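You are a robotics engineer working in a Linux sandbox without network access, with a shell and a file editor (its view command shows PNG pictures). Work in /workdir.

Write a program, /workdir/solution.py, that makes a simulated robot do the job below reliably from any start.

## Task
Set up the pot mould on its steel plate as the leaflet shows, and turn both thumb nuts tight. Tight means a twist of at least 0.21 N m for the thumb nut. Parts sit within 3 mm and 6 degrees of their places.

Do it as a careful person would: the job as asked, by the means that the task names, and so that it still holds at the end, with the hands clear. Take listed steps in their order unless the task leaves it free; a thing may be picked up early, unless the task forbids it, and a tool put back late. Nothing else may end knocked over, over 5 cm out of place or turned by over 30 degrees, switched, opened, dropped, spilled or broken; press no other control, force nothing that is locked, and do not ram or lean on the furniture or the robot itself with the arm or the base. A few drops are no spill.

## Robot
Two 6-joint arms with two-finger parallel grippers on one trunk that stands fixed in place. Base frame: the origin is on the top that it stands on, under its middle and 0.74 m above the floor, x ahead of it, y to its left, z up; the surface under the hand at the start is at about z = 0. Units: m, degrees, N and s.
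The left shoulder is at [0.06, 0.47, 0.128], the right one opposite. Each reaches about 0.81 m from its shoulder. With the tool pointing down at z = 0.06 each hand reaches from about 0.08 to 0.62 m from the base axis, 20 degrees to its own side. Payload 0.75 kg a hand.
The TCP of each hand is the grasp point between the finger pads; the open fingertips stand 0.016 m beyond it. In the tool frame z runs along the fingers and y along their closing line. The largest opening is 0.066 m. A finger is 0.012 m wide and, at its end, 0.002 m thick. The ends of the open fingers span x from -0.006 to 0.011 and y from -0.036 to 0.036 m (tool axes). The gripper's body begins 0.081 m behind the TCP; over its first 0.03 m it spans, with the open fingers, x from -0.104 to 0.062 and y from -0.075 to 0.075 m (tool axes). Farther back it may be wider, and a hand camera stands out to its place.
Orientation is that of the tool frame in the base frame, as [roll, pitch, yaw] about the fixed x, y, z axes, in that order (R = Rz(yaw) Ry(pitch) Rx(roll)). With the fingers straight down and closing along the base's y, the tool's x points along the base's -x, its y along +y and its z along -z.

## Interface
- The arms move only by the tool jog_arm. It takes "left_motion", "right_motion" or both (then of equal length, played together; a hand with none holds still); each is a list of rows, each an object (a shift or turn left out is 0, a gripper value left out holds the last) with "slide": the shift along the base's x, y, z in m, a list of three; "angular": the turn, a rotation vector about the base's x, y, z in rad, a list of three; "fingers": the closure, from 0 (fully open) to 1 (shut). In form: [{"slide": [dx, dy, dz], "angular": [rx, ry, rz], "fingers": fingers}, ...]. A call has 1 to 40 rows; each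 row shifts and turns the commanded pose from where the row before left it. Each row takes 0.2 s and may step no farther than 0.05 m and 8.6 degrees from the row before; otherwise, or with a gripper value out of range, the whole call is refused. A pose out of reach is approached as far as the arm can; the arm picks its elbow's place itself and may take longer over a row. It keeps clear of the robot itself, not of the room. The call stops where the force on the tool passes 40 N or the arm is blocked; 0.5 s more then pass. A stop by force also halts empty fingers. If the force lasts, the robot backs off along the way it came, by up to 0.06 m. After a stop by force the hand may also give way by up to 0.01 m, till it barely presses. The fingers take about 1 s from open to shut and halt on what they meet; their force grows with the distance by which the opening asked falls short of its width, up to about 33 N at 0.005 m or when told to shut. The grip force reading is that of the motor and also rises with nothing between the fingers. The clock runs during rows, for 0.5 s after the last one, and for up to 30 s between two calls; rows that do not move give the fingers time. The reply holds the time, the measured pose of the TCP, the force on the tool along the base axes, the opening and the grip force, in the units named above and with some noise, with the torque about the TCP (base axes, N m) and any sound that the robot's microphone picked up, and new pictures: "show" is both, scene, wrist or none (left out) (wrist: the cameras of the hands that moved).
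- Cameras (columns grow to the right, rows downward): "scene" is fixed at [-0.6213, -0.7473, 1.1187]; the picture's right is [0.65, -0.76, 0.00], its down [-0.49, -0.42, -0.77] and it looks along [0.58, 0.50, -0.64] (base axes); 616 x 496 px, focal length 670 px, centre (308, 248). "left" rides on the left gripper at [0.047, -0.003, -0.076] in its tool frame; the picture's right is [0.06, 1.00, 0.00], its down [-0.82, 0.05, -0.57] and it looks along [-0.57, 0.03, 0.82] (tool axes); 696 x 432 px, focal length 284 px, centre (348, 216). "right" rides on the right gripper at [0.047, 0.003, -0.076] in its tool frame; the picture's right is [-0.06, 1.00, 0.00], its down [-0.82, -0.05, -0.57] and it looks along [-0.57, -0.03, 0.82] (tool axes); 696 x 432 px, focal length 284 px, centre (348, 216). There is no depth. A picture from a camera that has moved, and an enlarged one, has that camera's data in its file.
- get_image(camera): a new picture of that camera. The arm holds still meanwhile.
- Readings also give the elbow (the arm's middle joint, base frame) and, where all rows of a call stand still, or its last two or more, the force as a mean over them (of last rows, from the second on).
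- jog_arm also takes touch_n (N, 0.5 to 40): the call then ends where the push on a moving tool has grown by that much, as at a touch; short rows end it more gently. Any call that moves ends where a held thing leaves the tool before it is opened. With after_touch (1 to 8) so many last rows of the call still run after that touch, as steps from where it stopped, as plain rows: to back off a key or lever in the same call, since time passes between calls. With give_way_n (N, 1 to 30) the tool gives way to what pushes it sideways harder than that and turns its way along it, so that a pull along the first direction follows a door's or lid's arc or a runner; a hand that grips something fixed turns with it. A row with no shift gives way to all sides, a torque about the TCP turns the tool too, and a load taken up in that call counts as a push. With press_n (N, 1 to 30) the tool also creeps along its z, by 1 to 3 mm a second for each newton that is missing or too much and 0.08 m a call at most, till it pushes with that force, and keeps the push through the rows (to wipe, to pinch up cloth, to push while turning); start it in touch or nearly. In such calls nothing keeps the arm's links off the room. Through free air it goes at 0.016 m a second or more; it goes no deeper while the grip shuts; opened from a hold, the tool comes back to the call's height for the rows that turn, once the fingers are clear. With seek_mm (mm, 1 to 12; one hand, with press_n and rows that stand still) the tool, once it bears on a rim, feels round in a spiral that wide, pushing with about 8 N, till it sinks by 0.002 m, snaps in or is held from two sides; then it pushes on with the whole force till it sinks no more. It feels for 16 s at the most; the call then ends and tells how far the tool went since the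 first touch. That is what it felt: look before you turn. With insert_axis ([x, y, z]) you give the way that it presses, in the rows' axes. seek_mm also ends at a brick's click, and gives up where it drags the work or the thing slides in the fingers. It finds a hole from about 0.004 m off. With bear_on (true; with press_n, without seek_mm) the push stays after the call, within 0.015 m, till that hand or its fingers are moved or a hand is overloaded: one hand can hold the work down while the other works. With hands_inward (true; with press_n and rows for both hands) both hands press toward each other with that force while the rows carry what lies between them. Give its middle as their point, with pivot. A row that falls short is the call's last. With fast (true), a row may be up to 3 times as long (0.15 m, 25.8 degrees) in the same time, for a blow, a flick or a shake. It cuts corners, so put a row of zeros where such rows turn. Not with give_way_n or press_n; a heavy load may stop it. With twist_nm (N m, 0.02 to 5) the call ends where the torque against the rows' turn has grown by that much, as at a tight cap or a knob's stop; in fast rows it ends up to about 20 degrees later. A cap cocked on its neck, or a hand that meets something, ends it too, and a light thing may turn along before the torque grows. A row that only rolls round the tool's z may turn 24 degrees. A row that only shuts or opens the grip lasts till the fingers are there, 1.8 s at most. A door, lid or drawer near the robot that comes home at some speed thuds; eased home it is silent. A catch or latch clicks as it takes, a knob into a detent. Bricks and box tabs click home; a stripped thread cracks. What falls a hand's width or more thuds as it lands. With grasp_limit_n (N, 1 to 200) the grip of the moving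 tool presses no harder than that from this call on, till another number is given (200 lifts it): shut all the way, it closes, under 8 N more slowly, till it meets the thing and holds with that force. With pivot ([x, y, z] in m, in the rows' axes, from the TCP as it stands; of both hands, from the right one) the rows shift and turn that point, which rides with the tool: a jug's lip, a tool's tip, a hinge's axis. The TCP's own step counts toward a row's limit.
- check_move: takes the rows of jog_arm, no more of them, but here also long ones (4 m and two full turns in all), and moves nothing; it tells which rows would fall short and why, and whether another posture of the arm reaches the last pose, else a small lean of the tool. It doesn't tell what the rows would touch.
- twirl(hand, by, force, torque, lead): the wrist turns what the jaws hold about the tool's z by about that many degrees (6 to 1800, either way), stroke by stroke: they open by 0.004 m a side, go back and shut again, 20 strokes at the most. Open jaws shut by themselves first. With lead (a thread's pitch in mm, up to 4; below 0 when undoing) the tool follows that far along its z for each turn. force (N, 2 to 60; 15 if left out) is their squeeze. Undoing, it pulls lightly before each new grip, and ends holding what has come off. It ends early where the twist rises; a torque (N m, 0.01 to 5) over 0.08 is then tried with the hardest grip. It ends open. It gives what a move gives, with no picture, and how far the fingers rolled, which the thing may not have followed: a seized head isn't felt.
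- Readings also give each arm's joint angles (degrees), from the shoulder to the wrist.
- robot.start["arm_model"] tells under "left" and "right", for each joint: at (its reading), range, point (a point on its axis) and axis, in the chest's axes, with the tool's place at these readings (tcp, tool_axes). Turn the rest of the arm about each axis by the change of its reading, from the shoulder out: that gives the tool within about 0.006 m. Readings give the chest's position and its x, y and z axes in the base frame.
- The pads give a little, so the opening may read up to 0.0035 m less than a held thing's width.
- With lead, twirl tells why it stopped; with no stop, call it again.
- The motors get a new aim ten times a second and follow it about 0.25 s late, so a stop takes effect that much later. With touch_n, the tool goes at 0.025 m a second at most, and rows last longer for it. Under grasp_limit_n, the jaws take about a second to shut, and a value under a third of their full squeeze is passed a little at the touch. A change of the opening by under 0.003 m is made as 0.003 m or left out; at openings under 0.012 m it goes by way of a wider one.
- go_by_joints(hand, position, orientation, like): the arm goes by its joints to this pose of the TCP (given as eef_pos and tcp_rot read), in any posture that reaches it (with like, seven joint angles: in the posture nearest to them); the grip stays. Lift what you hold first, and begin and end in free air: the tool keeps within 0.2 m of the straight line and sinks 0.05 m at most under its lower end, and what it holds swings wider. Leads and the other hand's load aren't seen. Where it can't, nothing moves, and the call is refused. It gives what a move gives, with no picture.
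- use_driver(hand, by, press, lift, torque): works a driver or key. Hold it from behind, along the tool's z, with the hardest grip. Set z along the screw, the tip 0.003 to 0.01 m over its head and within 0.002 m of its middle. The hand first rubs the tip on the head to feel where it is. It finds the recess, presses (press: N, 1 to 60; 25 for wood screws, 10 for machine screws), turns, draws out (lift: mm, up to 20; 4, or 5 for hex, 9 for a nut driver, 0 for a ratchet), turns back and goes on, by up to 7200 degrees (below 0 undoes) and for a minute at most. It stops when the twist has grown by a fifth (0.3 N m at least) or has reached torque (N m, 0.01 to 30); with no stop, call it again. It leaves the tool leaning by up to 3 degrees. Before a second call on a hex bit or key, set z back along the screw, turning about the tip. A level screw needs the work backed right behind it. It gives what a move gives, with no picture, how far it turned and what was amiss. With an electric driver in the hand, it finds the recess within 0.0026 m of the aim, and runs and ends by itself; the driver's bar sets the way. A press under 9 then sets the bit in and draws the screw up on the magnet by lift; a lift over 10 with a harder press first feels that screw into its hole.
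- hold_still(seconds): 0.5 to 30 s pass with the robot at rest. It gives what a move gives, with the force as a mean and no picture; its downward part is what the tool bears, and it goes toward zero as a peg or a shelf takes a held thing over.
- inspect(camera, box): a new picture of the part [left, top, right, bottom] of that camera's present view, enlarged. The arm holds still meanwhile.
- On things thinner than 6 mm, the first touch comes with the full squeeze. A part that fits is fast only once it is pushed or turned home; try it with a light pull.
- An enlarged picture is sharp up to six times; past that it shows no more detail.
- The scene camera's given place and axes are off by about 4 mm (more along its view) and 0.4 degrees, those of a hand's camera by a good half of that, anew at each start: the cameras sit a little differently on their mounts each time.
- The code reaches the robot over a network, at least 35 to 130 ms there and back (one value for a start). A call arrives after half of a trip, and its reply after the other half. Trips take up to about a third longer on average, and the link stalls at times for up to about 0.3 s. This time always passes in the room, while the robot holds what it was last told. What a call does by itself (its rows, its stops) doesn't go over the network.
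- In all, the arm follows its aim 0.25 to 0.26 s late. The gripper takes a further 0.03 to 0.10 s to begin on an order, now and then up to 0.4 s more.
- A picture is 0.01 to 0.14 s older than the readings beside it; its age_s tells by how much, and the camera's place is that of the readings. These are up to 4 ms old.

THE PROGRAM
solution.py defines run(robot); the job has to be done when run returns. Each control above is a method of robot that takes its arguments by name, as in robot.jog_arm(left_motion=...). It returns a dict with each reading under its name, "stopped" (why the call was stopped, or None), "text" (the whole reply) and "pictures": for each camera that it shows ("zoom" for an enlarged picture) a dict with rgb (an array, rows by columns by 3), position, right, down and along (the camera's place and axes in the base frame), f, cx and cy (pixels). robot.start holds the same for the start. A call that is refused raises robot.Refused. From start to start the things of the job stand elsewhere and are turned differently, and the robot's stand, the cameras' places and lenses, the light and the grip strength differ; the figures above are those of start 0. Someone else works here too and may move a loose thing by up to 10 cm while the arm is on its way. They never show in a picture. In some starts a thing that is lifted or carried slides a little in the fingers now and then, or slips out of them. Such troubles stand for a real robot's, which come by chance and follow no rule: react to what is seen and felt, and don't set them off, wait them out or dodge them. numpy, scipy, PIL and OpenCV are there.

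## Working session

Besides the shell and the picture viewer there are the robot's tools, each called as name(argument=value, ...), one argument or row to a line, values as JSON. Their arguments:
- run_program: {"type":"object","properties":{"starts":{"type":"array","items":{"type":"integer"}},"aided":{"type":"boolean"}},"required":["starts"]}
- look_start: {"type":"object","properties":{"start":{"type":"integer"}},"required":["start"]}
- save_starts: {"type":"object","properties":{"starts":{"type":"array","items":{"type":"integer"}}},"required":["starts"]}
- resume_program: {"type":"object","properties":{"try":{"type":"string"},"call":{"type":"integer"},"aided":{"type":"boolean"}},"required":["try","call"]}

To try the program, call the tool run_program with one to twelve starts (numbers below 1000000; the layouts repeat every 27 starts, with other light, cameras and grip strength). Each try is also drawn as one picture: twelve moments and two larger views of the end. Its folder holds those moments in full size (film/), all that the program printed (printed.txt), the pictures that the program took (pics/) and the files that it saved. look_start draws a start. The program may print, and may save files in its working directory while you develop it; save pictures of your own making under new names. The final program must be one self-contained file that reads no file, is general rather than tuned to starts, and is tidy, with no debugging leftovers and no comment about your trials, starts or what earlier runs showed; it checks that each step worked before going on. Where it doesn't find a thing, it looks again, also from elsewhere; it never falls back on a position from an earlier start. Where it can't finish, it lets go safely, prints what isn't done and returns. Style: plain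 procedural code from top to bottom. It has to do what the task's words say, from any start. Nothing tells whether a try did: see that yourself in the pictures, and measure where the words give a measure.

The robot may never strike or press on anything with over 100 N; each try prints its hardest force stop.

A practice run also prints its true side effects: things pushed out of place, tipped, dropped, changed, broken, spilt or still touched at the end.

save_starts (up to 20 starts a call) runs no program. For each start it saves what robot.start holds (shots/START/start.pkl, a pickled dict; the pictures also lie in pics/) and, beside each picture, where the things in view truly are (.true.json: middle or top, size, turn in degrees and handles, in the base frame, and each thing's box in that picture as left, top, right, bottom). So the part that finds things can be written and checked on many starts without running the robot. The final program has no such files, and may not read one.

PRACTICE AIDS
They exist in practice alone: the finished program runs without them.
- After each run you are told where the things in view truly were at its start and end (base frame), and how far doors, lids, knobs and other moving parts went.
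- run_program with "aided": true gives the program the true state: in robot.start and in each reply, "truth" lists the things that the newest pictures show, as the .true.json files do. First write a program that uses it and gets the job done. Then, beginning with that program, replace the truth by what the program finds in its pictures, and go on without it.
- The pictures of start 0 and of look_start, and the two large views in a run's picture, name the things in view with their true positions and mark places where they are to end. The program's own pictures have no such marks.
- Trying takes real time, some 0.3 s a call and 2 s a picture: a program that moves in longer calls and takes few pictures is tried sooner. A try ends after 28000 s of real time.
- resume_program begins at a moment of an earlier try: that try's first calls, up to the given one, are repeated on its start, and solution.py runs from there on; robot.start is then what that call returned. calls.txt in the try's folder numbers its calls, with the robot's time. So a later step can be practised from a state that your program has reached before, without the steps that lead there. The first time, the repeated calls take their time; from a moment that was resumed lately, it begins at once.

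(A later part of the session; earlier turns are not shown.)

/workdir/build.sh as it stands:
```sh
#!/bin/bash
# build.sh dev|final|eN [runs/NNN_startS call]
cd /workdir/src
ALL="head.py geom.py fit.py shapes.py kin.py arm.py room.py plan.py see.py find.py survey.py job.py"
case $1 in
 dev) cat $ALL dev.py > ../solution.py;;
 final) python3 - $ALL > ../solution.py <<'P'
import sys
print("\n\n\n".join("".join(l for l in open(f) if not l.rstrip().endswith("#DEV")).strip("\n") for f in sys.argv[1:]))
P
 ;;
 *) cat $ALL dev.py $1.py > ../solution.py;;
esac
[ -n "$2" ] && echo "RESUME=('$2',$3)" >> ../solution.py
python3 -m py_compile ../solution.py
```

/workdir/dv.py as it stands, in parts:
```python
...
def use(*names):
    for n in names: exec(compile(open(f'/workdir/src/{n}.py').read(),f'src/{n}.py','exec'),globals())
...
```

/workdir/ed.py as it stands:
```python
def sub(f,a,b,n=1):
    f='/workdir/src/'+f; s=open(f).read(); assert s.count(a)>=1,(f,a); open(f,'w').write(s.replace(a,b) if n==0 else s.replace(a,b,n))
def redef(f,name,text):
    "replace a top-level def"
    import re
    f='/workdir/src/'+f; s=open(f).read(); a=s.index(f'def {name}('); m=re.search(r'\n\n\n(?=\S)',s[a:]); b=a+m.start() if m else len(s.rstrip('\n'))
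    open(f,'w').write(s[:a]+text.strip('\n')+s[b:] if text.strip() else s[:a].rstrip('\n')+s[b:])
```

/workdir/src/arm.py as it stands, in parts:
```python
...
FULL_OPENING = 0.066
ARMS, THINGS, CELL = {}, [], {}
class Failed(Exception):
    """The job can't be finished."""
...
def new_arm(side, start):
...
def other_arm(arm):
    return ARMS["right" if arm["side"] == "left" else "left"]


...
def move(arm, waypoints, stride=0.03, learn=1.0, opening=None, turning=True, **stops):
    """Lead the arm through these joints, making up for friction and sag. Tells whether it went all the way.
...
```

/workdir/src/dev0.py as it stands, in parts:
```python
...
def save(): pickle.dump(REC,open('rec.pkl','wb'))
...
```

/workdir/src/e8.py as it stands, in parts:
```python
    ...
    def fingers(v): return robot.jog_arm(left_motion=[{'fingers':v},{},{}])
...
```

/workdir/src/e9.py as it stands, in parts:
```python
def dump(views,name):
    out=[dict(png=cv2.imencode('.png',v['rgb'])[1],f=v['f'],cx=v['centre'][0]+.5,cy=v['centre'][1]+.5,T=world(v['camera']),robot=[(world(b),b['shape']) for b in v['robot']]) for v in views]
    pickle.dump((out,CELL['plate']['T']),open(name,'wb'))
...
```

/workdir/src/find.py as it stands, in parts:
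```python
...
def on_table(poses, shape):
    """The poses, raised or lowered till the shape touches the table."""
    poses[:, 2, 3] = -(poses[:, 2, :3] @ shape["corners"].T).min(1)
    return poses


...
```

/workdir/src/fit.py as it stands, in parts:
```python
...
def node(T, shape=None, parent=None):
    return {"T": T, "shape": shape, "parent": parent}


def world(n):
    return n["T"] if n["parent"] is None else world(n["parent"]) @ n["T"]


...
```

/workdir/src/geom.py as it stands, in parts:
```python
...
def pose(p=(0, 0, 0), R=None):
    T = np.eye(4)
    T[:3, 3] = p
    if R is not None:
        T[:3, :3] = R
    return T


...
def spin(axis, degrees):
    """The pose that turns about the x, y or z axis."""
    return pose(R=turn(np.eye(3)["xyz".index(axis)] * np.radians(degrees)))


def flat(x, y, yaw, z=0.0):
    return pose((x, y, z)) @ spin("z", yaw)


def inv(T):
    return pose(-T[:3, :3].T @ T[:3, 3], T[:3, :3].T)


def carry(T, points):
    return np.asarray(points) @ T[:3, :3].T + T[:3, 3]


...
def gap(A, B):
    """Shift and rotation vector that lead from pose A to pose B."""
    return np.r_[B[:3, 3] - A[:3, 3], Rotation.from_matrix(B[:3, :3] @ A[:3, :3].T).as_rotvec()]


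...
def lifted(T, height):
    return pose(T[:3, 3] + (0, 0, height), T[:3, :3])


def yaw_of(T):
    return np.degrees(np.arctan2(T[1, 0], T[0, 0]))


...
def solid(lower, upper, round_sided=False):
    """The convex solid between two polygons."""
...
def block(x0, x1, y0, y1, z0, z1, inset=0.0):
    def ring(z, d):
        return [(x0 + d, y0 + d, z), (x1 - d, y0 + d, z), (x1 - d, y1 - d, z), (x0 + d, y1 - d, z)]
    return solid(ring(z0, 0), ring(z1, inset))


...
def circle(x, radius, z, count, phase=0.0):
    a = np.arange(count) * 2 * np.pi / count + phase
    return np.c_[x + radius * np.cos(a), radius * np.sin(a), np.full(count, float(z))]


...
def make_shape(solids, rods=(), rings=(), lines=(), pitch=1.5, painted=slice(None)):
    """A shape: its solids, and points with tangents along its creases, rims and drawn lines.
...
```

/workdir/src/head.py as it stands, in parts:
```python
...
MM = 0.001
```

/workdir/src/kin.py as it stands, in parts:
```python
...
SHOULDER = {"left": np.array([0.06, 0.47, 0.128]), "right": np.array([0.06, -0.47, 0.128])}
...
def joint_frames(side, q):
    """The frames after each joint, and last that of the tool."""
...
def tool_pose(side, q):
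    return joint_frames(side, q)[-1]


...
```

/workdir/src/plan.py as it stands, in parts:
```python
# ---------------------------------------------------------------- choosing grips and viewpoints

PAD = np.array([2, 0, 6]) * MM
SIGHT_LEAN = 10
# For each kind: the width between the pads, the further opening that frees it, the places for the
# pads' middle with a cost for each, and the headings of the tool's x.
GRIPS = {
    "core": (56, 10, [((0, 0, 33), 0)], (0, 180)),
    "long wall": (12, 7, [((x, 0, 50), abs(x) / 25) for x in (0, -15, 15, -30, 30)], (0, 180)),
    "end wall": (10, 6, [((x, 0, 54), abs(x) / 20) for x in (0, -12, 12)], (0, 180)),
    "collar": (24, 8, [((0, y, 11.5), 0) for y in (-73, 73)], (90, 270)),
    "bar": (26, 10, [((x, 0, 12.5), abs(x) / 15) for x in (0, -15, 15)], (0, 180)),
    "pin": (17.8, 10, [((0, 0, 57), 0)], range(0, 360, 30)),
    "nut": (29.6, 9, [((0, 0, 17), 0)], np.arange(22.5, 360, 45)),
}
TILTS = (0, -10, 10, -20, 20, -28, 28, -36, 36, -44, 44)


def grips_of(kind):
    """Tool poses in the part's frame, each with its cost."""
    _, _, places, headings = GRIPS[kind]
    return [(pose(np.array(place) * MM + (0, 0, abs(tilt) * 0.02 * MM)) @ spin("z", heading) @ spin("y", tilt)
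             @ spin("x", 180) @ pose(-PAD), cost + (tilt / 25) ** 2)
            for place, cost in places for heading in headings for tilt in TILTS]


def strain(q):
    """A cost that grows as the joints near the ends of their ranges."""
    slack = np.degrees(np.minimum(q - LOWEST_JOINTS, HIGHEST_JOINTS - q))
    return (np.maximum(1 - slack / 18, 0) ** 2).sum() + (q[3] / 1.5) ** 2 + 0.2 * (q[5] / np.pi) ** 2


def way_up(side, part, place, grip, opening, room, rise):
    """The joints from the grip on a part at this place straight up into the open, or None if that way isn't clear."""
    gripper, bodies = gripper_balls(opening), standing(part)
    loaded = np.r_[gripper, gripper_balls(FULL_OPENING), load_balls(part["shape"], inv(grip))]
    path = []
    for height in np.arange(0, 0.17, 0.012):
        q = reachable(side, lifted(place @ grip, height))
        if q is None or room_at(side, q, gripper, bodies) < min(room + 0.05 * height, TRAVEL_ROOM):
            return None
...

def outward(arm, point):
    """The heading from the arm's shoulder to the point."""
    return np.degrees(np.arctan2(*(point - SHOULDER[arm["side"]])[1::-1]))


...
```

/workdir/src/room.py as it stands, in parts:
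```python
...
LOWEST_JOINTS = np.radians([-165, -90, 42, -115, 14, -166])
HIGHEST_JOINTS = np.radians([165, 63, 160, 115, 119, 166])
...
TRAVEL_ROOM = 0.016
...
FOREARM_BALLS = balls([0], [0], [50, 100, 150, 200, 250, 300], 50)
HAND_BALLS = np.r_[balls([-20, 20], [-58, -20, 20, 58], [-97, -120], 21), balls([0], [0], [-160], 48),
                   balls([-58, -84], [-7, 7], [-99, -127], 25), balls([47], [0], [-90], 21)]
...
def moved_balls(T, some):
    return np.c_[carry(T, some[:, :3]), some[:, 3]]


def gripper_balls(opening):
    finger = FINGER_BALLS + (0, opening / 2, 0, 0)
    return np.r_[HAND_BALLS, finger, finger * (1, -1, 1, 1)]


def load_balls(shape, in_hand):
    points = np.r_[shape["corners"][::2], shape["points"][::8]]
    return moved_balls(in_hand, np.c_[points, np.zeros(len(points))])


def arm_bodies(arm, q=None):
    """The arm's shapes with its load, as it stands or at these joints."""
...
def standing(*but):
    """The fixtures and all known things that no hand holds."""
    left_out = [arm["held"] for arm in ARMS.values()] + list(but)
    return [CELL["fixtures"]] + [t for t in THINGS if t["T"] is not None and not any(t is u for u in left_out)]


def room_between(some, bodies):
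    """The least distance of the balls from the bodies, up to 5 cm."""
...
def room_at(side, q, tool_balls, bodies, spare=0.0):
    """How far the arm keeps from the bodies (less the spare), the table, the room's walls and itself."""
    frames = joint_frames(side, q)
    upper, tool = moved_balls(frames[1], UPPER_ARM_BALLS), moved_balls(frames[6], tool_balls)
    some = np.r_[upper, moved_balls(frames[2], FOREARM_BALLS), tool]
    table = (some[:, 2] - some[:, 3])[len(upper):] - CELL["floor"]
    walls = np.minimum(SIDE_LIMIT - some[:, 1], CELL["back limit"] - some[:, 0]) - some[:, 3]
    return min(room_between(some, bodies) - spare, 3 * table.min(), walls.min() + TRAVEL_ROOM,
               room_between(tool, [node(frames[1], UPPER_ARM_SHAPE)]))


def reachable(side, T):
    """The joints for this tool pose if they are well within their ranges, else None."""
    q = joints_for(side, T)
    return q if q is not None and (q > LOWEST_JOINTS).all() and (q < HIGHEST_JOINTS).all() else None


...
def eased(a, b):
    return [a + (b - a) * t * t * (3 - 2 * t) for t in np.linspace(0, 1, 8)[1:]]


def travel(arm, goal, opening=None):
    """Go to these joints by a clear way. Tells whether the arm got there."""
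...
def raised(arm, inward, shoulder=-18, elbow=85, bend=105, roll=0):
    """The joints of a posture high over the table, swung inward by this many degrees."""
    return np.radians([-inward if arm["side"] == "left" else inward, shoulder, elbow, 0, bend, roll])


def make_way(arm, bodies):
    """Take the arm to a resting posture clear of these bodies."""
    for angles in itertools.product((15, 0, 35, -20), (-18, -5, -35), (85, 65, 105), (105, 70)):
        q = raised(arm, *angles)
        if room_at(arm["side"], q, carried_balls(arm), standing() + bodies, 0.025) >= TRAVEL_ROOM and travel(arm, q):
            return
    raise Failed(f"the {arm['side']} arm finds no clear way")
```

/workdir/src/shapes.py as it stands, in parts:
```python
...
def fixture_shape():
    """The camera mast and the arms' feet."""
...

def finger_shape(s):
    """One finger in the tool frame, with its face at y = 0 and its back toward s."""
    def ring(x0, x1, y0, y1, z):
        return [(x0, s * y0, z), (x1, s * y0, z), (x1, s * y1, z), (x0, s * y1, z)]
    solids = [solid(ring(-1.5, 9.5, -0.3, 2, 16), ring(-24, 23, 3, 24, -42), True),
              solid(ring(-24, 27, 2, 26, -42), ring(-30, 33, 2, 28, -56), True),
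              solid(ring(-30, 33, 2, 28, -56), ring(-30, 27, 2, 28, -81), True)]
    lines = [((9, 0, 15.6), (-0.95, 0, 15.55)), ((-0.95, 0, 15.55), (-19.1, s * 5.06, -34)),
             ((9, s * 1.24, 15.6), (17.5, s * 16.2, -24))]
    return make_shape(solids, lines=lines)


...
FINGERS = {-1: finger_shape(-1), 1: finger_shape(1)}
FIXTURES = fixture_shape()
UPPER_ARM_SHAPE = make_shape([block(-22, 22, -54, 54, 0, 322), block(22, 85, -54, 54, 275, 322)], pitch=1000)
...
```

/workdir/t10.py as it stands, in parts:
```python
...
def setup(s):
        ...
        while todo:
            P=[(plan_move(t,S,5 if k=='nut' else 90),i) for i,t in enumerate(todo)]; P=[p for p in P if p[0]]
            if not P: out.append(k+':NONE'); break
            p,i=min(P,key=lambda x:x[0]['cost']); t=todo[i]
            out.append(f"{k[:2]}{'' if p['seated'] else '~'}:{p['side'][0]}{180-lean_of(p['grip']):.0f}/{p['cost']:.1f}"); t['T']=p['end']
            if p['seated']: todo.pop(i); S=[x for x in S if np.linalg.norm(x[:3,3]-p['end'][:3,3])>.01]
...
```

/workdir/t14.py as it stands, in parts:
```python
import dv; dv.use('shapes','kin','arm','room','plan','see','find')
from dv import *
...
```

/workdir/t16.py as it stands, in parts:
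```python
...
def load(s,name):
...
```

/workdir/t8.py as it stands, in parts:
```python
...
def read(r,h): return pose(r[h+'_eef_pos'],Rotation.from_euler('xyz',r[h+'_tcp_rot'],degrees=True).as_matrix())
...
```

```bash
cd /workdir && cat > src/e10.py <<'E'

def run(robot):
    start = robot.start
    THINGS[:] = []
    CELL.update({"robot": robot, "fixtures": node(pose(), FIXTURES), "floor": 0, "back limit": 0.9})
    ARMS.update({side: new_arm(side, start) for side in SHOULDER})
    for arm in ARMS.values():
        move(arm, eased(arm["q"], np.where([0, 1, 1, 0, 1, 0], raised(arm, 0), arm["q"])))
    R=np.random.default_rng(5); out=[]
    for side,az0 in (('left',-50),('left',-110),('right',70)):
        arm=ARMS[side]; travel(arm,raised(arm,abs(az0),-10,100,90)); n=0
        while n<70:
            if n%2: r=R.uniform(.1,.2); az=np.radians(az0+R.uniform(-35,35)); p=SHOULDER[side]*(1,1,0)+(r*np.cos(az),r*np.sin(az),R.uniform(.02,.05))
            else:
                az=R.uniform(0,6.28); r=R.uniform(.07,.2); p=np.array([r*np.cos(az),r*np.sin(az),R.uniform(.02,.05)])
                if az0==-50: continue_=0
            T=pose(p)@spin('z',R.uniform(0,360))@spin('y',R.choice(TILTS))@spin('x',180)
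            qs=[reachable(side,lifted(T,h)) for h in np.arange(.12,-.001,-.01)]
            if any(q is None for q in qs) or abs(np.diff(qs,axis=0)).max()>.3: continue
            rooms=[room_at(side,q,gripper_balls(.066),[CELL['fixtures']]) for q in qs]
            if rooms[0]<.016 or min(rooms)>.04: continue
            path=[arm['command']+(qs[0]-arm['command'])*k/8 for k in range(9)]+qs[1:]
            P=[tool_pose(side,q) for q in path]; rows=[gap(a,b) for a,b in zip(P,P[1:])]
            try: t=robot.check_move(**{side+'_motion':[{'slide':d[:3].tolist(),'angular':d[3:].tolist()} for d in rows]})['text']
            except robot.Refused as e: t='REF '+str(e)
            out.append((side,qs,rooms,t)); n+=1
    pickle.dump(out,open('self.pkl','wb'))
E
./build.sh e10
```

```text
(no output)
```

run_program(
  starts=[12],
  aided=true,
)

```text
start 12: the program ran to its end; ended at 34 s after 215 calls; force stops 0; side effects: none; picture: runs/022_start12/film.png
truly, at the start (base frame, m): mould plate middle [0.396, -0.082, 0.051], turned 1.0 degrees; mould core middle [0.029, -0.233, 0.023], turned -18.0 degrees; long wall middle [0.06, 0.348, 0.031], turned -172.0 degrees; end wall middle [0.236, 0.323, 0.031], turned -97.0 degrees; long wall middle [0.196, 0.229, 0.031], turned 90.0 degrees; end wall middle [0.33, 0.061, 0.031], turned -102.0 degrees; collar middle [0.424, -0.324, 0.006], turned 18.0 degrees; clamp bar middle [0.105, -0.018, 0.007], turned -87.0 degrees; drain pin middle [-0.045, 0.238, 0.03], turned 15.0 degrees; drain pin middle [0.252, 0.062, 0.03], turned -134.0 degrees; thumb nut middle [0.143, 0.146, 0.009], turned -85.0 degrees; thumb nut middle [0.189, -0.192, 0.009], turned -118.0 degrees; pin holder middle [0.318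, 0.305, 0.011], turned -90.0 degrees; leaflet middle [0.476, 0.308, 0.133], turned -91.0 degrees
truly, at the end (base frame, m): mould plate middle [0.396, -0.082, 0.051], turned 1.0 degrees; mould core middle [0.029, -0.233, 0.023], turned -18.0 degrees; long wall middle [0.06, 0.348, 0.031], turned -172.0 degrees; end wall middle [0.236, 0.323, 0.031], turned -97.0 degrees; long wall middle [0.196, 0.229, 0.031], turned 90.0 degrees; end wall middle [0.33, 0.061, 0.031], turned -102.0 degrees; collar middle [0.424, -0.324, 0.006], turned 18.0 degrees; clamp bar middle [0.105, -0.018, 0.007], turned -87.0 degrees; drain pin middle [-0.045, 0.238, 0.03], turned 15.0 degrees; drain pin middle [0.252, 0.062, 0.03], turned -134.0 degrees; thumb nut middle [0.143, 0.146, 0.009], turned -85.0 degrees; thumb nut middle [0.189, -0.192, 0.009], turned -118.0 degrees
```

```bash
cd /workdir && cat > t21.py <<'E'
import dv; dv.use('shapes','kin','arm','room','plan')
from dv import *
import re
D=pickle.load(open('runs/022_start12/self.pkl','rb'))
print(D[0][3][:600]); 
from collections import Counter
print(Counter(re.sub(r'[\d.]+','N',t.split('\n')[0])[:120] for *_,t in D).most_common(8))
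E
python3 t21.py
```

```text
every row is in reach
[('every row is in reach', 139), ("left hand would fall short: row N, N, N, N, N (row N: the arm would meet the robot's body; short by N m and N degrees; n", 10), ("left hand would fall short: row N, N, N, N, N, N (row N: the arm would meet the robot's body; short by N m and N degrees", 8), ("right hand would fall short: row N (row N: the arm would meet the robot's body; short by N m and N degrees; no clear pos", 6), ("left hand would fall short: row N, N, N (row N: the arm would meet the robot's body; short by N m and N degrees; no clea", 5), ("right hand would fall short: row N, N (row N: the arm would meet the robot's body; short by N m and N degrees; no clear ", 5), ("left hand would fall short: row N, N, N, N (row N: the arm would meet the robot's body; short by N m and N degrees; no c", 4), ("left hand would fall short: row N, N, N, N, N, N, N (row N: the arm would meet the robot's body; short by N m and N degr", 4)]
```

```bash
cd /workdir && cat > t21.py <<'E'
import dv; dv.use('shapes','kin','arm','room','plan')
from dv import *
import re
D=pickle.load(open('runs/022_start12/self.pkl','rb'))
for i,(side,qs,rooms,t) in enumerate(D):
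    m=re.search(r'short: row ([\d, ]+)',t); rows=[int(x) for x in m.group(1).replace(',',' ').split()] if m else []
    k=[r-8 for r in rows if r>=8]
    T=tool_pose(side,qs[-1]); own=np.linalg.norm(T[:2,3]-SHOULDER[side][:2]); mast=np.linalg.norm(T[:2,3])
    if k and rooms[k[0]]>-0.003:
        q=qs[k[0]]; T=tool_pose(side,q); b=moved_balls(T,gripper_balls(.066)); r=[room_between(x[None],[node(pose(),FIXTURES)]) for x in b]; j=np.argmin(r)
        c=b[j,:3]-(SHOULDER[side]*(1,1,0) if own<mast else 0)
        print(i,side[0],'own ' if own<mast else 'mast',k[0],'room',round(rooms[k[0]]*1e3),'fix',round(r[j]*1e3),'ball',j,'r,az,z',round(np.hypot(*c[:2])*1e3),round(np.degrees(np.arctan2(c[1],c[0]))),round(c[2]*1e3),'q',np.degrees(q).round())
ok=[(min(rooms),np.linalg.norm(tool_pose(s,qs[-1])[:2,3])<.25) for s,qs,rooms,t in D if t.startswith('every')]
print(np.sort([round(a*1e3) for a,b in ok if b])[:30],np.sort([round(a*1e3) for a,b in ok if not b])[:30])
E
python3 t21.py
```

```text
11 l own  6 room 38 fix 38 ball 67 r,az,z 111 -8 128 q [ -9. -15. 141. -13.  79. -24.]
19 l own  10 room 4 fix 4 ball 9 r,az,z 95 -15 165 q [-10. -28. 154. -31.  64. 118.]
20 l mast 0 room 48 fix 48 ball 21 r,az,z 161 149 281 q [-133.   25.   77.   32.   95. -119.]
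21 l own  9 room 25 fix 25 ball 78 r,az,z 126 -46 48 q [-13. -13. 147. -28.  74. 145.]
27 l own  7 room 6 fix 6 ball 0 r,az,z 103 2 179 q [ -2. -22. 146. -16.  79. 150.]
33 l own  8 room 31 fix 31 ball 85 r,az,z 110 -45 82 q [-73.  -6. 140.  22.  85.  23.]
41 l own  9 room 35 fix 35 ball 30 r,az,z 106 -32 72 q [-31.  -8. 139.  -8.  85. -11.]
47 l own  8 room 34 fix 34 ball 30 r,az,z 104 -65 74 q [-48.  -4. 138. -16.  87. -17.]
51 l own  9 room 36 fix 36 ball 74 r,az,z 128 -34 59 q [-54.  -2. 137.  21.  85.  21.]
53 l own  7 room 15 fix 15 ball 0 r,az,z 107 -34 157 q [-22. -12. 148. -31.  79. 149.]
59 l own  8 room 4 fix 4 ball 0 r,az,z 99 4 185 q [-15. -33. 149.  -5.  73. 151.]
62 l mast 0 room 28 fix 28 ball 23 r,az,z 144 155 268 q [-124.    4.   99.    7.   69.  -43.]
65 l own  10 room 16 fix 16 ball 78 r,az,z 125 -46 36 q [-25.   1. 139. -21.  80. 160.]
66 l mast 0 room 17 fix 17 ball 14 r,az,z 110 150 232 q [-123.   18.   90.   28.   95.   49.]
70 l mast 9 room -3 fix -3 ball 74 r,az,z 52 -5 55 q [-78.  32.  80. -30.  69.  97.]
71 l own  7 room 12 fix 12 ball 35 r,az,z 139 -148 62 q [-147.  -17.  142.    9.   73. -159.]
73 l own  7 room 18 fix 18 ball 115 r,az,z 89 -154 146 q [-160.  -22.  143.   16.   83.   29.]
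75 l own  8 room 2 fix 2 ball 6 r,az,z 94 -147 179 q [-164.  -23.  149.   29.   79. -138.]
81 l own  11 room 9 fix 9 ball 117 r,az,z 158 -154 57 q [-151.    4.  141.   24.   75.   20.]
85 l own  8 room 14 fix 14 ball 74 r,az,z 160 -152 63 q [-152.    5.  127.    9.   91.    9.]
86 l mast 0 room 41 fix 41 ball 15 r,az,z 29 19 275 q [ -91.   33.   55.   17.  103. -124.]
88 l mast 0 room 40 fix 46 ball 15 r,az,z 47 -12 238 q [ -92.   41.   49.   27.   96. -101.]
91 l own  8 room 0 fix 0 ball 8 r,az,z 92 -147 181 q [-163.  -27.  149.   24.   75.   48.]
97 l own  6 room 39 fix 39 ball 30 r,az,z 112 -100 78 q [-91.  -9. 137. -12.  86. -16.]
103 l own  7 room 29 fix 29 ball 30 r,az,z 102 -100 80 q [-100.   -3.  136.   -8.   91.   -9.]
105 l own  12 room 20 fix 20 ball 63 r,az,z 118 -66 43 q [-39.  -3. 152. -42.  64. -30.]
108 l mast 0 room 23 fix 38 ball 16 r,az,z 59 -29 262 q [-93.  26.  79.  38.  44. -58.]
109 l own  8 room 32 fix 32 ball 30 r,az,z 103 -75 71 q [-85.  -2. 137.  -4.  89.  -4.]
113 l own  7 room 16 fix 16 ball 6 r,az,z 112 -138 167 q [-145.  -19.  146.   22.   73. -140.]
117 l own  6 room 26 fix 26 ball 74 r,az,z 138 -156 77 q [-139.   -2.  133.   -1.   94.   -2.]
122 l mast 0 room 38 fix 38 ball 25 r,az,z 48 -39 214 q [-94.  30.  64.  28.  89. -98.]
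127 l own  8 room 14 fix 14 ball 91 r,az,z 162 -153 65 q [-143.  -17.  142.    2.   65.   11.]
135 l own  6 room 15 fix 15 ball 74 r,az,z 171 -153 66 q [-147.  -20.  140.    4.   69.   21.]
137 l own  8 room 17 fix 17 ball 6 r,az,z 110 -124 164 q [-139.  -13.  147.   33.   79. -146.]
139 l own  7 room 26 fix 26 ball 74 r,az,z 115 -156 77 q [-143.  -12.  139.    2.   89.    3.]
141 r own  9 room 3 fix 3 ball 7 r,az,z 100 46 175 q [  22.  -25.  154.   32.   61. -120.]
151 r own  8 room 22 fix 22 ball 74 r,az,z 94 100 80 q [123. -15. 143. -17.  85. 157.]
159 r own  11 room 14 fix 14 ball 28 r,az,z 115 75 37 q [  56.  -13.  147.   19.   70. -150.]
163 r own  10 room -3 fix -3 ball 9 r,az,z 91 38 182 q [ 50. -34. 153. -11.  57.  70.]
165 r own  7 room 17 fix 17 ball 78 r,az,z 88 29 74 q [ 25.  -5. 139.  10.  89.  10.]
167 r own  11 room 21 fix 21 ball 74 r,az,z 123 62 44 q [ 42. -14. 146.  20.  71.  33.]
173 r own  12 room 18 fix 18 ball 33 r,az,z 127 43 40 q [ 79.  -3. 145. -31.  74. -27.]
175 r own  8 room 24 fix 24 ball 78 r,az,z 101 43 78 q [ 48. -18. 142.   6.  83.  10.]
177 r own  10 room 29 fix 29 ball 76 r,az,z 125 27 52 q [ 35.  -4. 138.   5.  82.   6.]
178 r mast 0 room 28 fix 28 ball 25 r,az,z 136 -164 251 q [127.  26.  78. -43.  86. -74.]
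187 r own  12 room 21 fix 21 ball 49 r,az,z 121 115 44 q [111. -19. 150.  -7.  57. -29.]
205 r own  7 room 5 fix 5 ball 14 r,az,z 88 106 191 q [104. -36. 148.   0.  68. -68.]
209 r own  12 room 21 fix 21 ball 8 r,az,z 115 99 119 q [103. -20. 153. -14.  46.  90.]
[-11 -10  -9  -6  -6  -5  -4  -3  -3  -1  -1   1   2   2   3   3   3   3
   3   4   5   6   7   7   8   9   9  10  11  12] [-26  -5   5   7  11  12  13  14  14  16  17  17  18  18  19  19  19  19
  19  20  20  21  22  22  22  22  22  23  23  24]
```

```bash
cd /workdir && cat > t21.py <<'E'
import dv; dv.use('shapes','kin','arm','room','plan')
from dv import *
import re
D=pickle.load(open('runs/022_start12/self.pkl','rb'))
S=[]
for i,(side,qs,rooms,t) in enumerate(D):
    m=re.search(r'short: row ([\d, ]+)',t); rows=[int(x) for x in m.group(1).replace(',',' ').split()] if m else []
    if any(r<8 for r in rows): print('early',i,rows[:3],np.degrees(qs[0]).round(),t[t.index('('):][:60]); continue
    for k,q in enumerate(qs):
        bad=k+8 in rows
        F=joint_frames(side,q); b=np.r_[moved_balls(F[6],gripper_balls(.066)),moved_balls(F[2],FOREARM_BALLS)]
        S.append((i,side,q,b,bad,np.linalg.norm(F[6][:2,3])<.25))
        if bad: break
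im=np.full((600,1200,3),255,np.uint8)
for j,mast in enumerate((False,True)):
  for i,side,q,b,bad,m in S:
    if m!=mast or bad: continue
    c=b[:,:3]-(0 if mast else SHOULDER[side]*(1,1,0)); r=np.hypot(c[:,0],c[:,1])-b[:,3]
    if not mast and abs(np.degrees(q[0]))>125: continue
    for x,z in zip(r,c[:,2]): cv2.circle(im,(int(600*j+x*2000),int(599-z*2000)),1,(0,150,0),-1)
  for i,side,q,b,bad,m in S:
    if m!=mast or not bad: continue
    c=b[:,:3]-(0 if mast else SHOULDER[side]*(1,1,0)); r=np.hypot(c[:,0],c[:,1])-b[:,3]
    if not mast and abs(np.degrees(q[0]))>125: continue
    k=np.argmin(r+(c[:,2]>.2)*(not mast)); cv2.circle(im,(int(600*j+r[k]*2000),int(599-c[k,2]*2000)),4,(255,0,0),-1)
for v in range(0,300,50):
    for j in(0,1): cv2.line(im,(600*j+2*v,0),(600*j+2*v,600),(200,200,200))
    cv2.line(im,(0,599-2*v),(1200,599-2*v),(200,200,200))
Image.fromarray(im).save('v/a.png')
E
rm -f v/a.png; python3 t21.py
```

```text
early 20 [6, 7, 8] [-133.   25.   77.   32.   95. -119.] (row 6: the arm would meet the robot's body; short by 0.05 m
early 62 [7, 8, 9] [-124.    4.   99.    7.   69.  -43.] (row 7: the arm would meet the robot's body; short by 0.033 
early 66 [6, 7, 8] [-123.   18.   90.   28.   95.   49.] (row 6: the arm would meet the robot's body; short by 0.034 
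early 70 [3, 4, 5] [-78.  27.  70. -28.  82.  89.] (row 3: the arm would meet the robot's body; short by 0.028 
early 86 [5, 6, 7] [ -91.   33.   55.   17.  103. -124.] (row 5: the arm would meet the robot's body; short by 0.032 
early 88 [4, 5, 6] [ -92.   41.   49.   27.   96. -101.] (row 4: the arm would meet the robot's body; short by 0.036 
early 96 [4, 5, 6] [-127.   17.   87.   35.   60.  -72.] (row 4: the arm would meet the robot's body; short by 0.021 
early 104 [3, 4, 5] [-72.  37.  60. -30. 117. 134.] (row 3: the arm would meet the robot's body; short by 0.015 
early 108 [4, 5, 6] [-93.  26.  79.  38.  44. -58.] (row 4: the arm would meet the robot's body; short by 0.032 
early 122 [4, 5, 6] [-94.  30.  64.  28.  89. -98.] (row 4: the arm would meet the robot's body; short by 0.01 m
early 130 [2, 3, 4] [-76.  33.  59.  -7.  81.  47.] (row 2: the arm would meet the robot's body; short by 0.009 
early 178 [4, 5, 6] [127.  26.  78. -43.  86. -74.] (row 4: the arm would meet the robot's body; short by 0.008 
```

View /workdir/v/a.png

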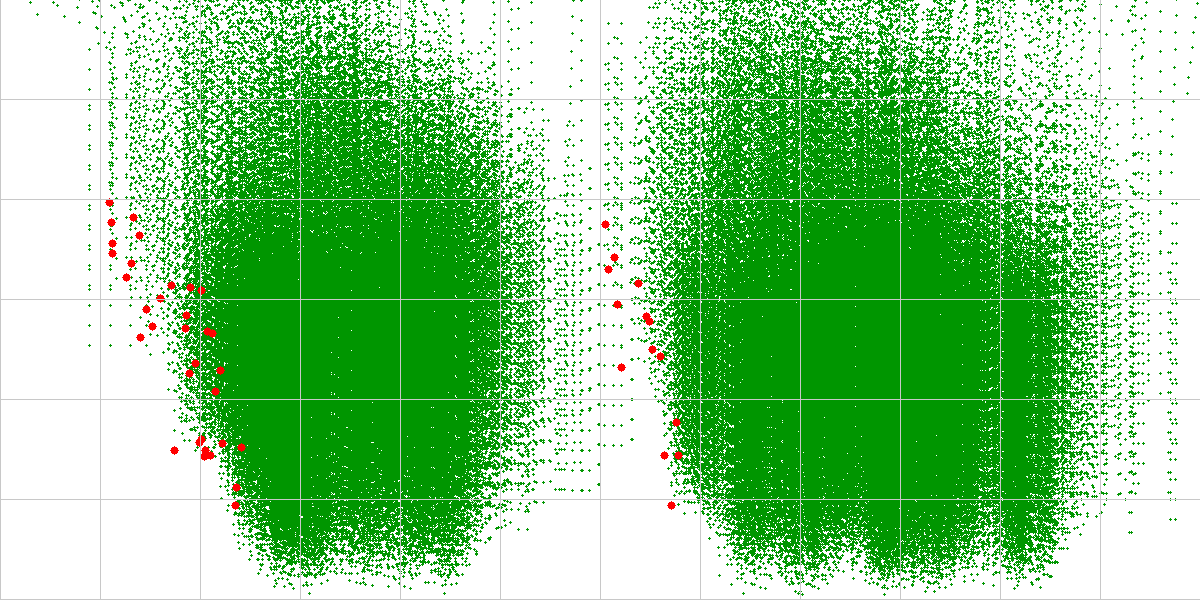

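```bash
cd /workdir && cat > t21.py <<'E'
import dv; dv.use('shapes','kin','arm','room','plan')
from dv import *
import re
D=pickle.load(open('runs/022_start12/self.pkl','rb'))
S=[]
for i,(side,qs,rooms,t) in enumerate(D):
    m=re.search(r'short: row ([\d, ]+)',t); rows=[int(x) for x in m.group(1).replace(',',' ').split()] if m else []
    if any(r<8 for r in rows): continue
    for k,q in enumerate(qs):
        bad=k+8 in rows
        F=joint_frames(side,q); b=moved_balls(F[6],gripper_balls(.066))
        if np.linalg.norm(F[6][:2,3])>.25 and rooms[k]>-.003: b[:,:2]-=SHOULDER[side][:2]; S.append((i,b*1e3,bad))
        if bad: break
B=np.array([s[1] for s in S]); bad=np.array([s[2] for s in S]); r=np.hypot(B[...,0],B[...,1]); z=B[...,2]
def room(p):
    R0,R1,H1,R2,H2,W,H3=p
    a=np.maximum(r-(R0+(R1-R0)*z/H1),z-H1); b=np.maximum(r-R2,z-H2); c=np.maximum(np.maximum(abs(B[...,1])-W,B[...,0]),z-H3)
    return (np.minimum(np.minimum(a,b),c)-B[...,3]).min(1)
def cost(p):
    d=room(p); return 3*np.maximum(d[bad]+1,0).sum()+np.maximum(1-d[~bad],0).sum()
from scipy.optimize import differential_evolution
x=differential_evolution(cost,[(100,180),(60,140),(50,120),(40,110),(130,220),(50,140),(40,130)],seed=1,maxiter=60,popsize=10)
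d=room(x.x); print(x.x.round(),x.fun,np.sort(d[bad]).round(),np.sort(d[~bad])[:30].round())
E
python3 t21.py
```

```text
[103. 119.  71.  65. 168.  69.  83.] 145.40054213845445 [-14.  -9.  -8.  -7.  -7.  -7.  -7.  -7.  -6.  -6.  -5.  -5.  -3.  -3.
  -3.  -3.  -3.  -3.  -2.  -2.  -2.  -1.  -1.  -1.  -1.  -1.  -1.  -1.
  -1.  -1.  -0.   0.   0.   1.   1.   2.   2.   2.   3.] [-7. -6. -5. -4. -4. -4. -3. -3. -3. -2. -2. -2. -1. -1. -1. -1. -1. -1.
 -1. -0. -0. -0. -0. -0.  0.  0.  0.  0.  0.  0.]
```

```bash
cd /workdir && cp -r src src_bak1 && python3 - <<'E'
from ed import *
sub('shapes.py','''def finger_shape(s):''','''def guard_shape():
    """The space round the arms' feet that the robot keeps its hands out of."""
    solids = [solid(circle(60, 120, 0, 24) + (0, y, 0), circle(60, 120, 75, 24) + (0, y, 0), True) for y in (-470, 470)]
    return make_shape(solids + [block(-140, 60, y - 72, y + 72, 0, 85) for y in (-470, 470)], pitch=1000)


def finger_shape(s):''')
sub('shapes.py','FIXTURES = fixture_shape()','FIXTURES, GUARD = fixture_shape(), node(pose(), guard_shape())')
sub('room.py','''               room_between(tool, [node(frames[1], UPPER_ARM_SHAPE)]))''','''               room_between(tool, [node(frames[1], UPPER_ARM_SHAPE)]), room_between(tool[tool[:, 3] > 0], [GUARD]))''')
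sub('room.py','''    raise Failed(f"the {arm['side']} arm finds no clear way")''','''    raise Failed(f"the {arm['side']} arm finds no clear way")


def reach(arm, goal, opening=None):
    """Go to these joints, if need be after the other arm has made way."""
    if not travel(arm, goal, opening):
        make_way(other_arm(arm), [body for q in np.linspace(arm["q"], goal, 4) for body in arm_bodies(arm, q)])
        if not travel(arm, goal, opening):
            raise Failed(f"the {arm['side']} arm finds no clear way")''')
s=open('src/plan.py').read()
new='''# ---------------------------------------------------------------- choosing grips and viewpoints

PAD = np.array([2, 0, 6]) * MM
SIGHT_LEAN = 10
TILTS = (0, -10, 10, -20, 20, -28, 28, -36, 36, -45, 45)


def grips_on(width, release, places, headings=(0, 180), roll=0, cost=0.0):
    """Tool poses in a part's frame with the pads' middle at these places, coming from its top rolled about its x.

    width lies between the pads, and the further opening release frees the part."""
    return [{"T": pose(np.array(place) * MM) @ spin("x", roll) @ spin("z", heading) @ spin("y", tilt) @ spin("x", 180)
             @ pose(-PAD), "width": width * MM, "free": min((width + release) * MM, FULL_OPENING),
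             "cost": cost + abs(place[0]) / 22 + (tilt / 25) ** 2}
            for place in places for heading in headings for tilt in TILTS]


def along(xs, y, z):
    return [(sign * x, y, z) for x in xs for sign in ((1, -1) if x else (1,))]


def grips_all_round(width, height, depth, inset, xs):
    """The grips on the bottom and the sides of a block that has fallen over."""
    return (grips_on(width, 10, along(xs, 0, depth), roll=180)
            + grips_on(height, 10, along(xs, inset, height / 2), roll=-90)
            + grips_on(height, 10, along(xs, -inset, height / 2), roll=90))


GRIPS = {
    "core": grips_on(56, 10, along((0, 20, 38), 0, 33)) + grips_all_round(56, 46, 13, 12, (0, 25)),
    "long wall": grips_on(12, 7, along((0, 15, 30, 50, 68), 0, 50)) + grips_all_round(12, 62, 12, 4, (0, 25, 50)),
    "end wall": grips_on(10, 6, along((0, 12, 30), 0, 54)) + grips_all_round(10, 62, 10, 5, (0, 22)),
    "collar": (grips_on(24, 8, [(0, -73, 10), (0, 73, 10)], (90, 270))
               + grips_on(7.9, 10, along((35,), 56.6, 10) + along((35,), -56.6, 10), cost=1)),
    "bar": grips_on(26, 10, along((0, 15, 45, 70), 0, 12)),
    "pin": grips_on(17.8, 10, [(0, 0, 57)], range(0, 360, 30)),
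    "nut": (grips_on(29.6, 9, [(0, 0, 17)], np.arange(22.5, 360, 45))
            + grips_on(29.6, 9, [(0, 0, 8)], np.arange(22.5, 360, 45), 180)),
}


def strain(q):
    """A cost that grows as the joints near the ends of their ranges."""
    slack = np.degrees(np.minimum(q - LOWEST_JOINTS, HIGHEST_JOINTS - q))
    return (np.maximum(1 - slack / 18, 0) ** 2).sum() + (q[3] / 1.5) ** 2 + 0.2 * (q[5] / np.pi) ** 2


def off_part(tool, distance):
    """The tool's pose moved upward along the faces of its fingers."""
    way = np.array([0, 0, 1]) - tool[2, 1] * tool[:3, 1]
    return pose(tool[:3, 3] + distance * way / np.linalg.norm(way), tool[:3, :3])


def way_up(side, part, place, grip, opening, room, rise):
    """The joints from the grip on a part at this place up into the open, or None if that way isn't clear."""
    gripper, bodies = gripper_balls(opening), standing(part)
    loaded = np.r_[gripper, gripper_balls(FULL_OPENING), load_balls(part["shape"], inv(grip))]
    path = []
    for height in np.arange(0, 0.19, 0.012):
        q = reachable(side, off_part(place @ grip, height))
        if q is None or room_at(side, q, gripper, bodies) < min(room + 0.05 * height, TRAVEL_ROOM):
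            return None
        path.append(q)
        if (height >= rise and room_at(side, q, loaded, bodies) >= TRAVEL_ROOM
                and room_between(moved_balls(tool_pose(side, q), gripper), [node(place, part["shape"])]) >= TRAVEL_ROOM):
            return path
    return None


def standoff(tool, grip):
    """How far the tool has to stay back from this pose to keep its fingertips off the table."""
    tips = [(x, y, 0.016) for x in (-0.004, 0.01) for y in (-grip["free"] / 2, grip["free"] / 2)]
    return max(0.002 - carry(tool, tips)[:, 2].min(), 0) / -tool[2, 2]


def best_move(part, start, ends, most_cost=20):
    """The easiest way for one hand to take the part from the start to one of the ends, or None."""
    options = []
    for side, (number, grip) in itertools.product(ARMS, enumerate(GRIPS[part["kind"]])):
        tool = start @ grip["T"]
        usable = tool[2, 2] < -0.6 and grip["cost"] < most_cost and (side, number) not in part.get("barred", ())
        first = reachable(side, lifted(tool, 0.05)) if usable else None
        for end in ends if first is not None else ():
            there = end @ grip["T"]
            last = reachable(side, lifted(there, 0.05)) if there[2, 2] < -0.6 and abs(there[2, 1]) < 0.1 else None
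            if last is not None and (back := np.ceil(max(standoff(tool, grip), standoff(there, grip)) / MM)) < 8:
                total = grip["cost"] + strain(first) + strain(last) + 0.1 * abs(first[5] - last[5]) + (back / 6) ** 2
                options.append((total + 3 * abs(tool[2, 1]), side, number, back, end))
    options.sort(key=lambda option: option[0])
    best = {"cost": most_cost}
    for spare, room, extra in ((0.016, 0.005, 0), (0.008, 0.002, 1.0)):
        ways = {}
        for cost, side, number, back, end in options[:250]:
            if cost + extra >= best["cost"]:
                break
            grip = GRIPS[part["kind"]][number]
            T, opening = grip["T"] @ pose((0, 0, -back * MM)), min(grip["width"] + spare, FULL_OPENING)
            if (side, number, back) not in ways:
                clear = room_between(moved_balls(T, HAND_BALLS), [node(pose(), part["shape"])]) > 0.004
                ways[side, number, back] = clear and way_up(side, part, start, T, opening, room, 0.06)
            down = ways[side, number, back] and way_up(side, part, end, T, grip["free"], 0.0008, 0.048)
            if down:
                best = dict(grip, T=T, cost=cost + extra, side=side, number=number, end=end, opening=opening,
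                            up=ways[side, number, back], down=down, seated=False)
    return best if "side" in best else None


def free_spots(part, rest):
    """Places on the table between the arms with room for the part in this turn and the fingers, the nearest first."""
    bodies = standing(part)
    rest = on_table(pose(-rest[:3, :3] @ part["shape"]["middle"], rest[:3, :3])[None], part["shape"])[0]
    around = load_balls(part["shape"], rest)
    places = [np.array([x, y]) for x in np.arange(0.12, min(0.5, CELL["back limit"] - 0.12), 0.035)
              for y in np.arange(-0.2, 0.25, 0.035)]
    for x, y in sorted(places, key=lambda p: max(np.linalg.norm(p - shoulder[:2]) for shoulder in SHOULDER.values())):
        for yaw in (0, 45, 90, 135):
            if room_between(moved_balls(flat(x, y, yaw), around), bodies) > 0.03:
                yield [flat(x, y, yaw + half) @ rest for half in (0, 180)]


def plan_move(part, seats):
    """The next move of an upright part: to one of its seats, or first to a spot from which that is easier."""
    start = world(part)
    best = best_move(part, start, seats)
    if best:
        best["seated"] = True
    for spots in itertools.islice(free_spots(part, pose()), 60):
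        limit = (best["cost"] if best else 20) - 2.5
        if limit < 1:
            break
        first = best_move(part, start, spots, limit)
        onward = first and best_move(part, first["end"], seats, limit - first["cost"])
        if onward:
            best = dict(first, cost=first["cost"] + onward["cost"] + 2.5)
    return best


'''
open('src/plan.py','w').write(new+s[s.index('def outward('):])
s=open('t10.py').read().replace("'see')","'see','find')").replace("plan_move(t,S,5 if k=='nut' else 90)","plan_move(t,S)").replace("p['grip']","p['T']")
s=s.replace("{p['cost']:.1f}\")","{p['cost']:.1f}\"+(f\"@{abs(carry(p['T'],PAD)[0]*1e3):.0f}\" if abs(carry(p['T'],PAD)[0])>.02 else ''))")
open('t10.py','w').write(s)
E
(python3 t10.py $(seq 0 2 26) > /tmp/p0.txt 2>&1 &  python3 t10.py $(seq 1 2 26) > /tmp/p1.txt 2>&1; wait); cat /tmp/p0.txt /tmp/p1.txt | sort -n
```

```text
0 2s co:r0/0.1 lo:l10/0.4 lo:l28/2.0 en:l0/0.4 en~:l0/2.6 en:r0/0.1 co:r0/0.3 ba:l20/1.2 pi:r10/0.2 pi:l28/1.8 nu:l0/0.0 nu:r20/1.0
1 2s co:r0/0.1 lo:r0/0.1 lo:l28/2.5 en:l20/0.9 en~:l0/2.8 en:r0/0.1 co:r0/0.5 ba:r10/0.3 pi:l20/1.2 pi:l36/2.6 nu:r0/0.0 nu:l10/0.2
2 4s co:r0/0.1 lo:l10/0.4 lo:r36/4.6@30 en:l10/0.2 en:l28/1.9 co:r0/0.4 ba:l20/3.1@46 pi:l10/0.7 pi:l28/1.8 nu:l0/0.1 nu:r10/0.3
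3 3s co:r0/0.2 lo:l0/0.0 lo:l0/0.2 en:l0/0.2 en:l28/2.5 co:r0/0.5 ba:l0/0.1 pi:l0/0.0 pi:l10/0.2 nu:l0/0.0 nu:r10/0.5
4 5s co:r0/0.1 lo:l0/0.2 lo:l10/0.3 en:l0/0.2 en:l28/2.5 co:r0/0.5 ba:l0/0.2 pi:l0/0.0 pi:r45/4.0 nu:l0/0.0 nu:r28/1.4
5 2s co:r0/0.1 lo:r28/2.0 lo:l36/2.5 en:l28/1.9 en~:l0/2.6 en:r0/0.0 co:r0/0.4 ba:r0/0.1 pi:l28/1.3 pi:l36/3.1 nu:l10/0.2 nu:r28/1.3
6 3s core:NONE lo:l10/0.3 lo:l20/1.0 en:l0/0.2 en~:l0/2.6 en:r0/0.1 co:r0/0.4 ba:r0/0.1 pi:l10/0.2 pi:l20/1.0 nu:l0/0.0 nu:l36/3.0
7 3s co:r10/0.3 lo:l20/1.1 lo:l20/1.6 en:l0/0.4 en~:l0/2.8 en:r10/0.2 co:r0/0.3 ba:r0/0.1 pi:l20/0.7 pi:l28/1.5 nu:l0/0.0 nu:r10/0.4
8 2s co:r0/0.1 lo:l20/1.3 lo:l28/2.0 en:l20/1.0 en~:l10/3.3 en:r0/0.1 co:r0/0.4 ba:r0/0.1 pi:l20/1.0 pi:l36/2.5 nu:l10/0.2 nu:r10/0.2
9 3s co:r0/0.2 lo:l0/0.0 lo:l10/0.4 en:l0/0.2 en:l36/3.2 co:r0/0.4 ba:l0/0.3 pi:l0/0.0 pi:l10/0.5 nu:l0/0.0 nu:r0/0.0
10 2s co:r0/0.2 lo:l10/0.7 lo:l20/1.2 en:l0/0.2 en~:l0/2.6 en:r0/0.0 co:r0/0.3 ba:r0/0.1 pi:l20/0.7 pi:l28/1.7 nu:l0/0.0 nu:r28/2.0
11 4s co:r0/0.0 lo:l10/0.2 lo:l36/2.8 en:l0/0.2 en:l28/2.1 co:r0/0.4 ba:l0/0.1 pi:l0/0.0 pi:r10/0.5 nu:l0/0.0 nu:r20/0.7
12 7s co:r0/0.2 lo~:l0/2.6 lo:r0/0.1 lo:l28/4.7@68 en:r20/0.8 en~:l0/3.1 en:r10/0.5 co:r0/0.4 ba:r20/1.1 pi:r10/0.4 pi~:l0/2.6 pi:r0/0.0 nu:r0/0.0 nu:r28/1.3
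13 2s co:r0/0.1 lo:l10/0.3 lo:l28/1.6 en:l0/0.3 en~:l0/2.8 en:r0/0.1 co:r0/0.4 ba:r0/0.1 pi:l20/0.7 pi:l28/1.7 nu:l0/0.1 nu:r10/0.5
14 2s co:r10/0.2 lo:l20/1.3 lo:l36/2.7 en:l20/1.0 en~:l0/2.6 en:r0/0.0 co:r0/0.3 ba:r10/0.5 pi:l28/1.7 pi:l36/2.8 nu:l10/0.2 nu~:l10/2.9 nu:r0/0.1
15 2s co:r0/0.1 lo:l20/0.8 lo:l28/1.9 en:l10/0.5 en~:l0/2.6 en:r0/0.0 co:r0/0.5 ba:r0/0.1 pi:l20/0.7 pi:l28/2.1 nu:l0/0.0 nu~:l0/2.7 nu:r0/0.1
16 7s co:r0/0.0 lo:l10/0.3 lo:l10/0.5 en:l0/0.2 en~:l10/4.3 en:r20/1.6 co:r0/0.3 ba:r0/0.1 pi:l20/1.0 pi:l20/1.5 nu:r0/0.0 nu:l20/0.7
17 3s co:r0/0.0 lo:l0/0.0 lo:l36/3.4 en:l0/0.2 en:l28/1.7 co:r0/0.3 ba:r0/0.1 pi:l0/0.0 pi:l10/0.2 nu:l10/1.3 nu:r28/1.3
18 3s co:r0/0.2 lo:r0/0.2 lo:l10/0.8 en:l0/0.3 en~:l20/4.1 en:r0/0.2 co:r0/0.5 ba:r0/0.1 pi:l20/0.7 pi:l28/1.5 nu:l0/0.0 nu:r20/0.7
19 2s co:r10/0.3 lo:l10/0.5 lo:l28/2.6 en:l10/0.3 en~:l0/2.6 en:r0/0.1 co:r0/0.5 ba:r10/0.7 pi:l20/0.9 pi:l28/2.0 nu:l0/0.1 nu:r28/1.4
20 9s co:r10/0.3 lo:r20/1.3 lo~:l0/3.0 lo:r0/0.5 en~:l0/2.7 en:r0/0.2 en~:l0/5.7 en:r36/2.9 co:r0/0.3 ba:r10/0.8 pi~:l10/3.0 pi:r10/0.3 pi~:l0/3.5 pi:r20/1.0 nu:r10/0.2 nu:r36/2.4
21 2s co:r0/0.1 lo:l10/0.6 lo:l28/1.7 en:l0/0.4 en~:l0/2.7 en:r0/0.1 co:r0/0.4 ba:r0/0.1 pi:l20/0.7 pi:l28/1.5 nu:r0/0.0 nu:l0/0.0
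22 5s co:r0/0.1 lo:l10/0.3 lo~:l28/4.1 lo:l0/0.1 en:l0/0.2 en~:l0/3.4 en:r20/0.9 co:r0/0.3 ba:r0/0.0 pi:l0/0.1 pi:l10/0.6 nu:l0/0.0 nu:r10/0.2
23 3s co:r0/0.0 lo:l0/0.3 lo:l20/0.9 en:l0/0.2 en:l20/1.1 co:r0/0.4 ba:r10/0.3 pi:l10/0.2 pi:l10/0.9 nu:l0/0.0 nu:l28/1.6
24 4s co:r10/0.3 lo:l10/0.5 lo:l36/4.0@30 en:l10/0.4 en~:l0/2.6 en:r0/0.0 co:r0/0.3 ba:r10/0.5 pi:l20/0.8 pi:l28/1.8 nu:l0/0.1 nu:r20/0.8
25 4s co:r0/0.1 lo:l10/0.2 lo:l0/0.4 en:l0/0.2 en:l28/2.5 co:r0/0.4 ba:l0/0.2 pi:l0/0.0 pi:l10/0.2 nu:l0/0.0 nu:l28/1.5
26 2s co:r0/0.1 lo:l10/0.5 lo:r28/2.2 en:l0/0.3 en~:l0/2.8 en:r0/0.1 co:r0/0.4 ba:r0/0.1 pi:r20/0.9 pi:l28/1.7 nu:l0/0.0 nu:r28/2.0
```

```bash
cd /workdir && cat > t22.py <<'E'
from t10 import *
setup(6)
for t in THINGS: print(t['kind'],t['T'][:2,3].round(3),round(yaw_of(t['T'])))
core=[t for t in THINGS if t['kind']=='core'][0]
for side in ARMS:
  for n,g in enumerate(GRIPS['core'][:110]):
    T=core['T']@g['T']; q=reachable(side,T)
    if q is None: continue
    r=[]
    for h in (0,.03,.06,.09):
        q=reachable(side,lifted(T,h))
        if q is None: r.append(None); continue
        F=joint_frames(side,q); b=np.r_[moved_balls(F[6],gripper_balls(.066)),moved_balls(F[2],FOREARM_BALLS)]
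        d=[(round(room_between(b,[x])*1e3),x.get('kind','fix')) for x in standing(core)]
        r.append((round(room_at(side,q,gripper_balls(.066),standing(core))*1e3),min(d)))
    if r[0] and r[0][0]>-6: print(side,n,round(g['cost'],1),r)
E
python3 t22.py | head -50
```

```text
plate [ 0.327 -0.029] -92
core [ 0.522 -0.107] 130
long wall [0.129 0.274] -6
end wall [0.318 0.278] -81
long wall [0.145 0.157] -125
end wall [0.311 0.165] -97
collar [ 0.41  -0.305] 133
bar [ 0.201 -0.061] -95
pin [0.417 0.206] 148
pin [0.353 0.171] 81
nut [0.265 0.386] 5
nut [0.419 0.154] 64
holder [0.418 0.305] -90
leaflet [0.591 0.244] -91
left 32 4.1 [(14, (14, 'leaflet')), (25, (25, 'leaflet')), None, None]
left 76 5.0 [(21, (21, 'leaflet')), (31, (31, 'leaflet')), (39, (39, 'leaflet')), (47, (47, 'leaflet'))]
```

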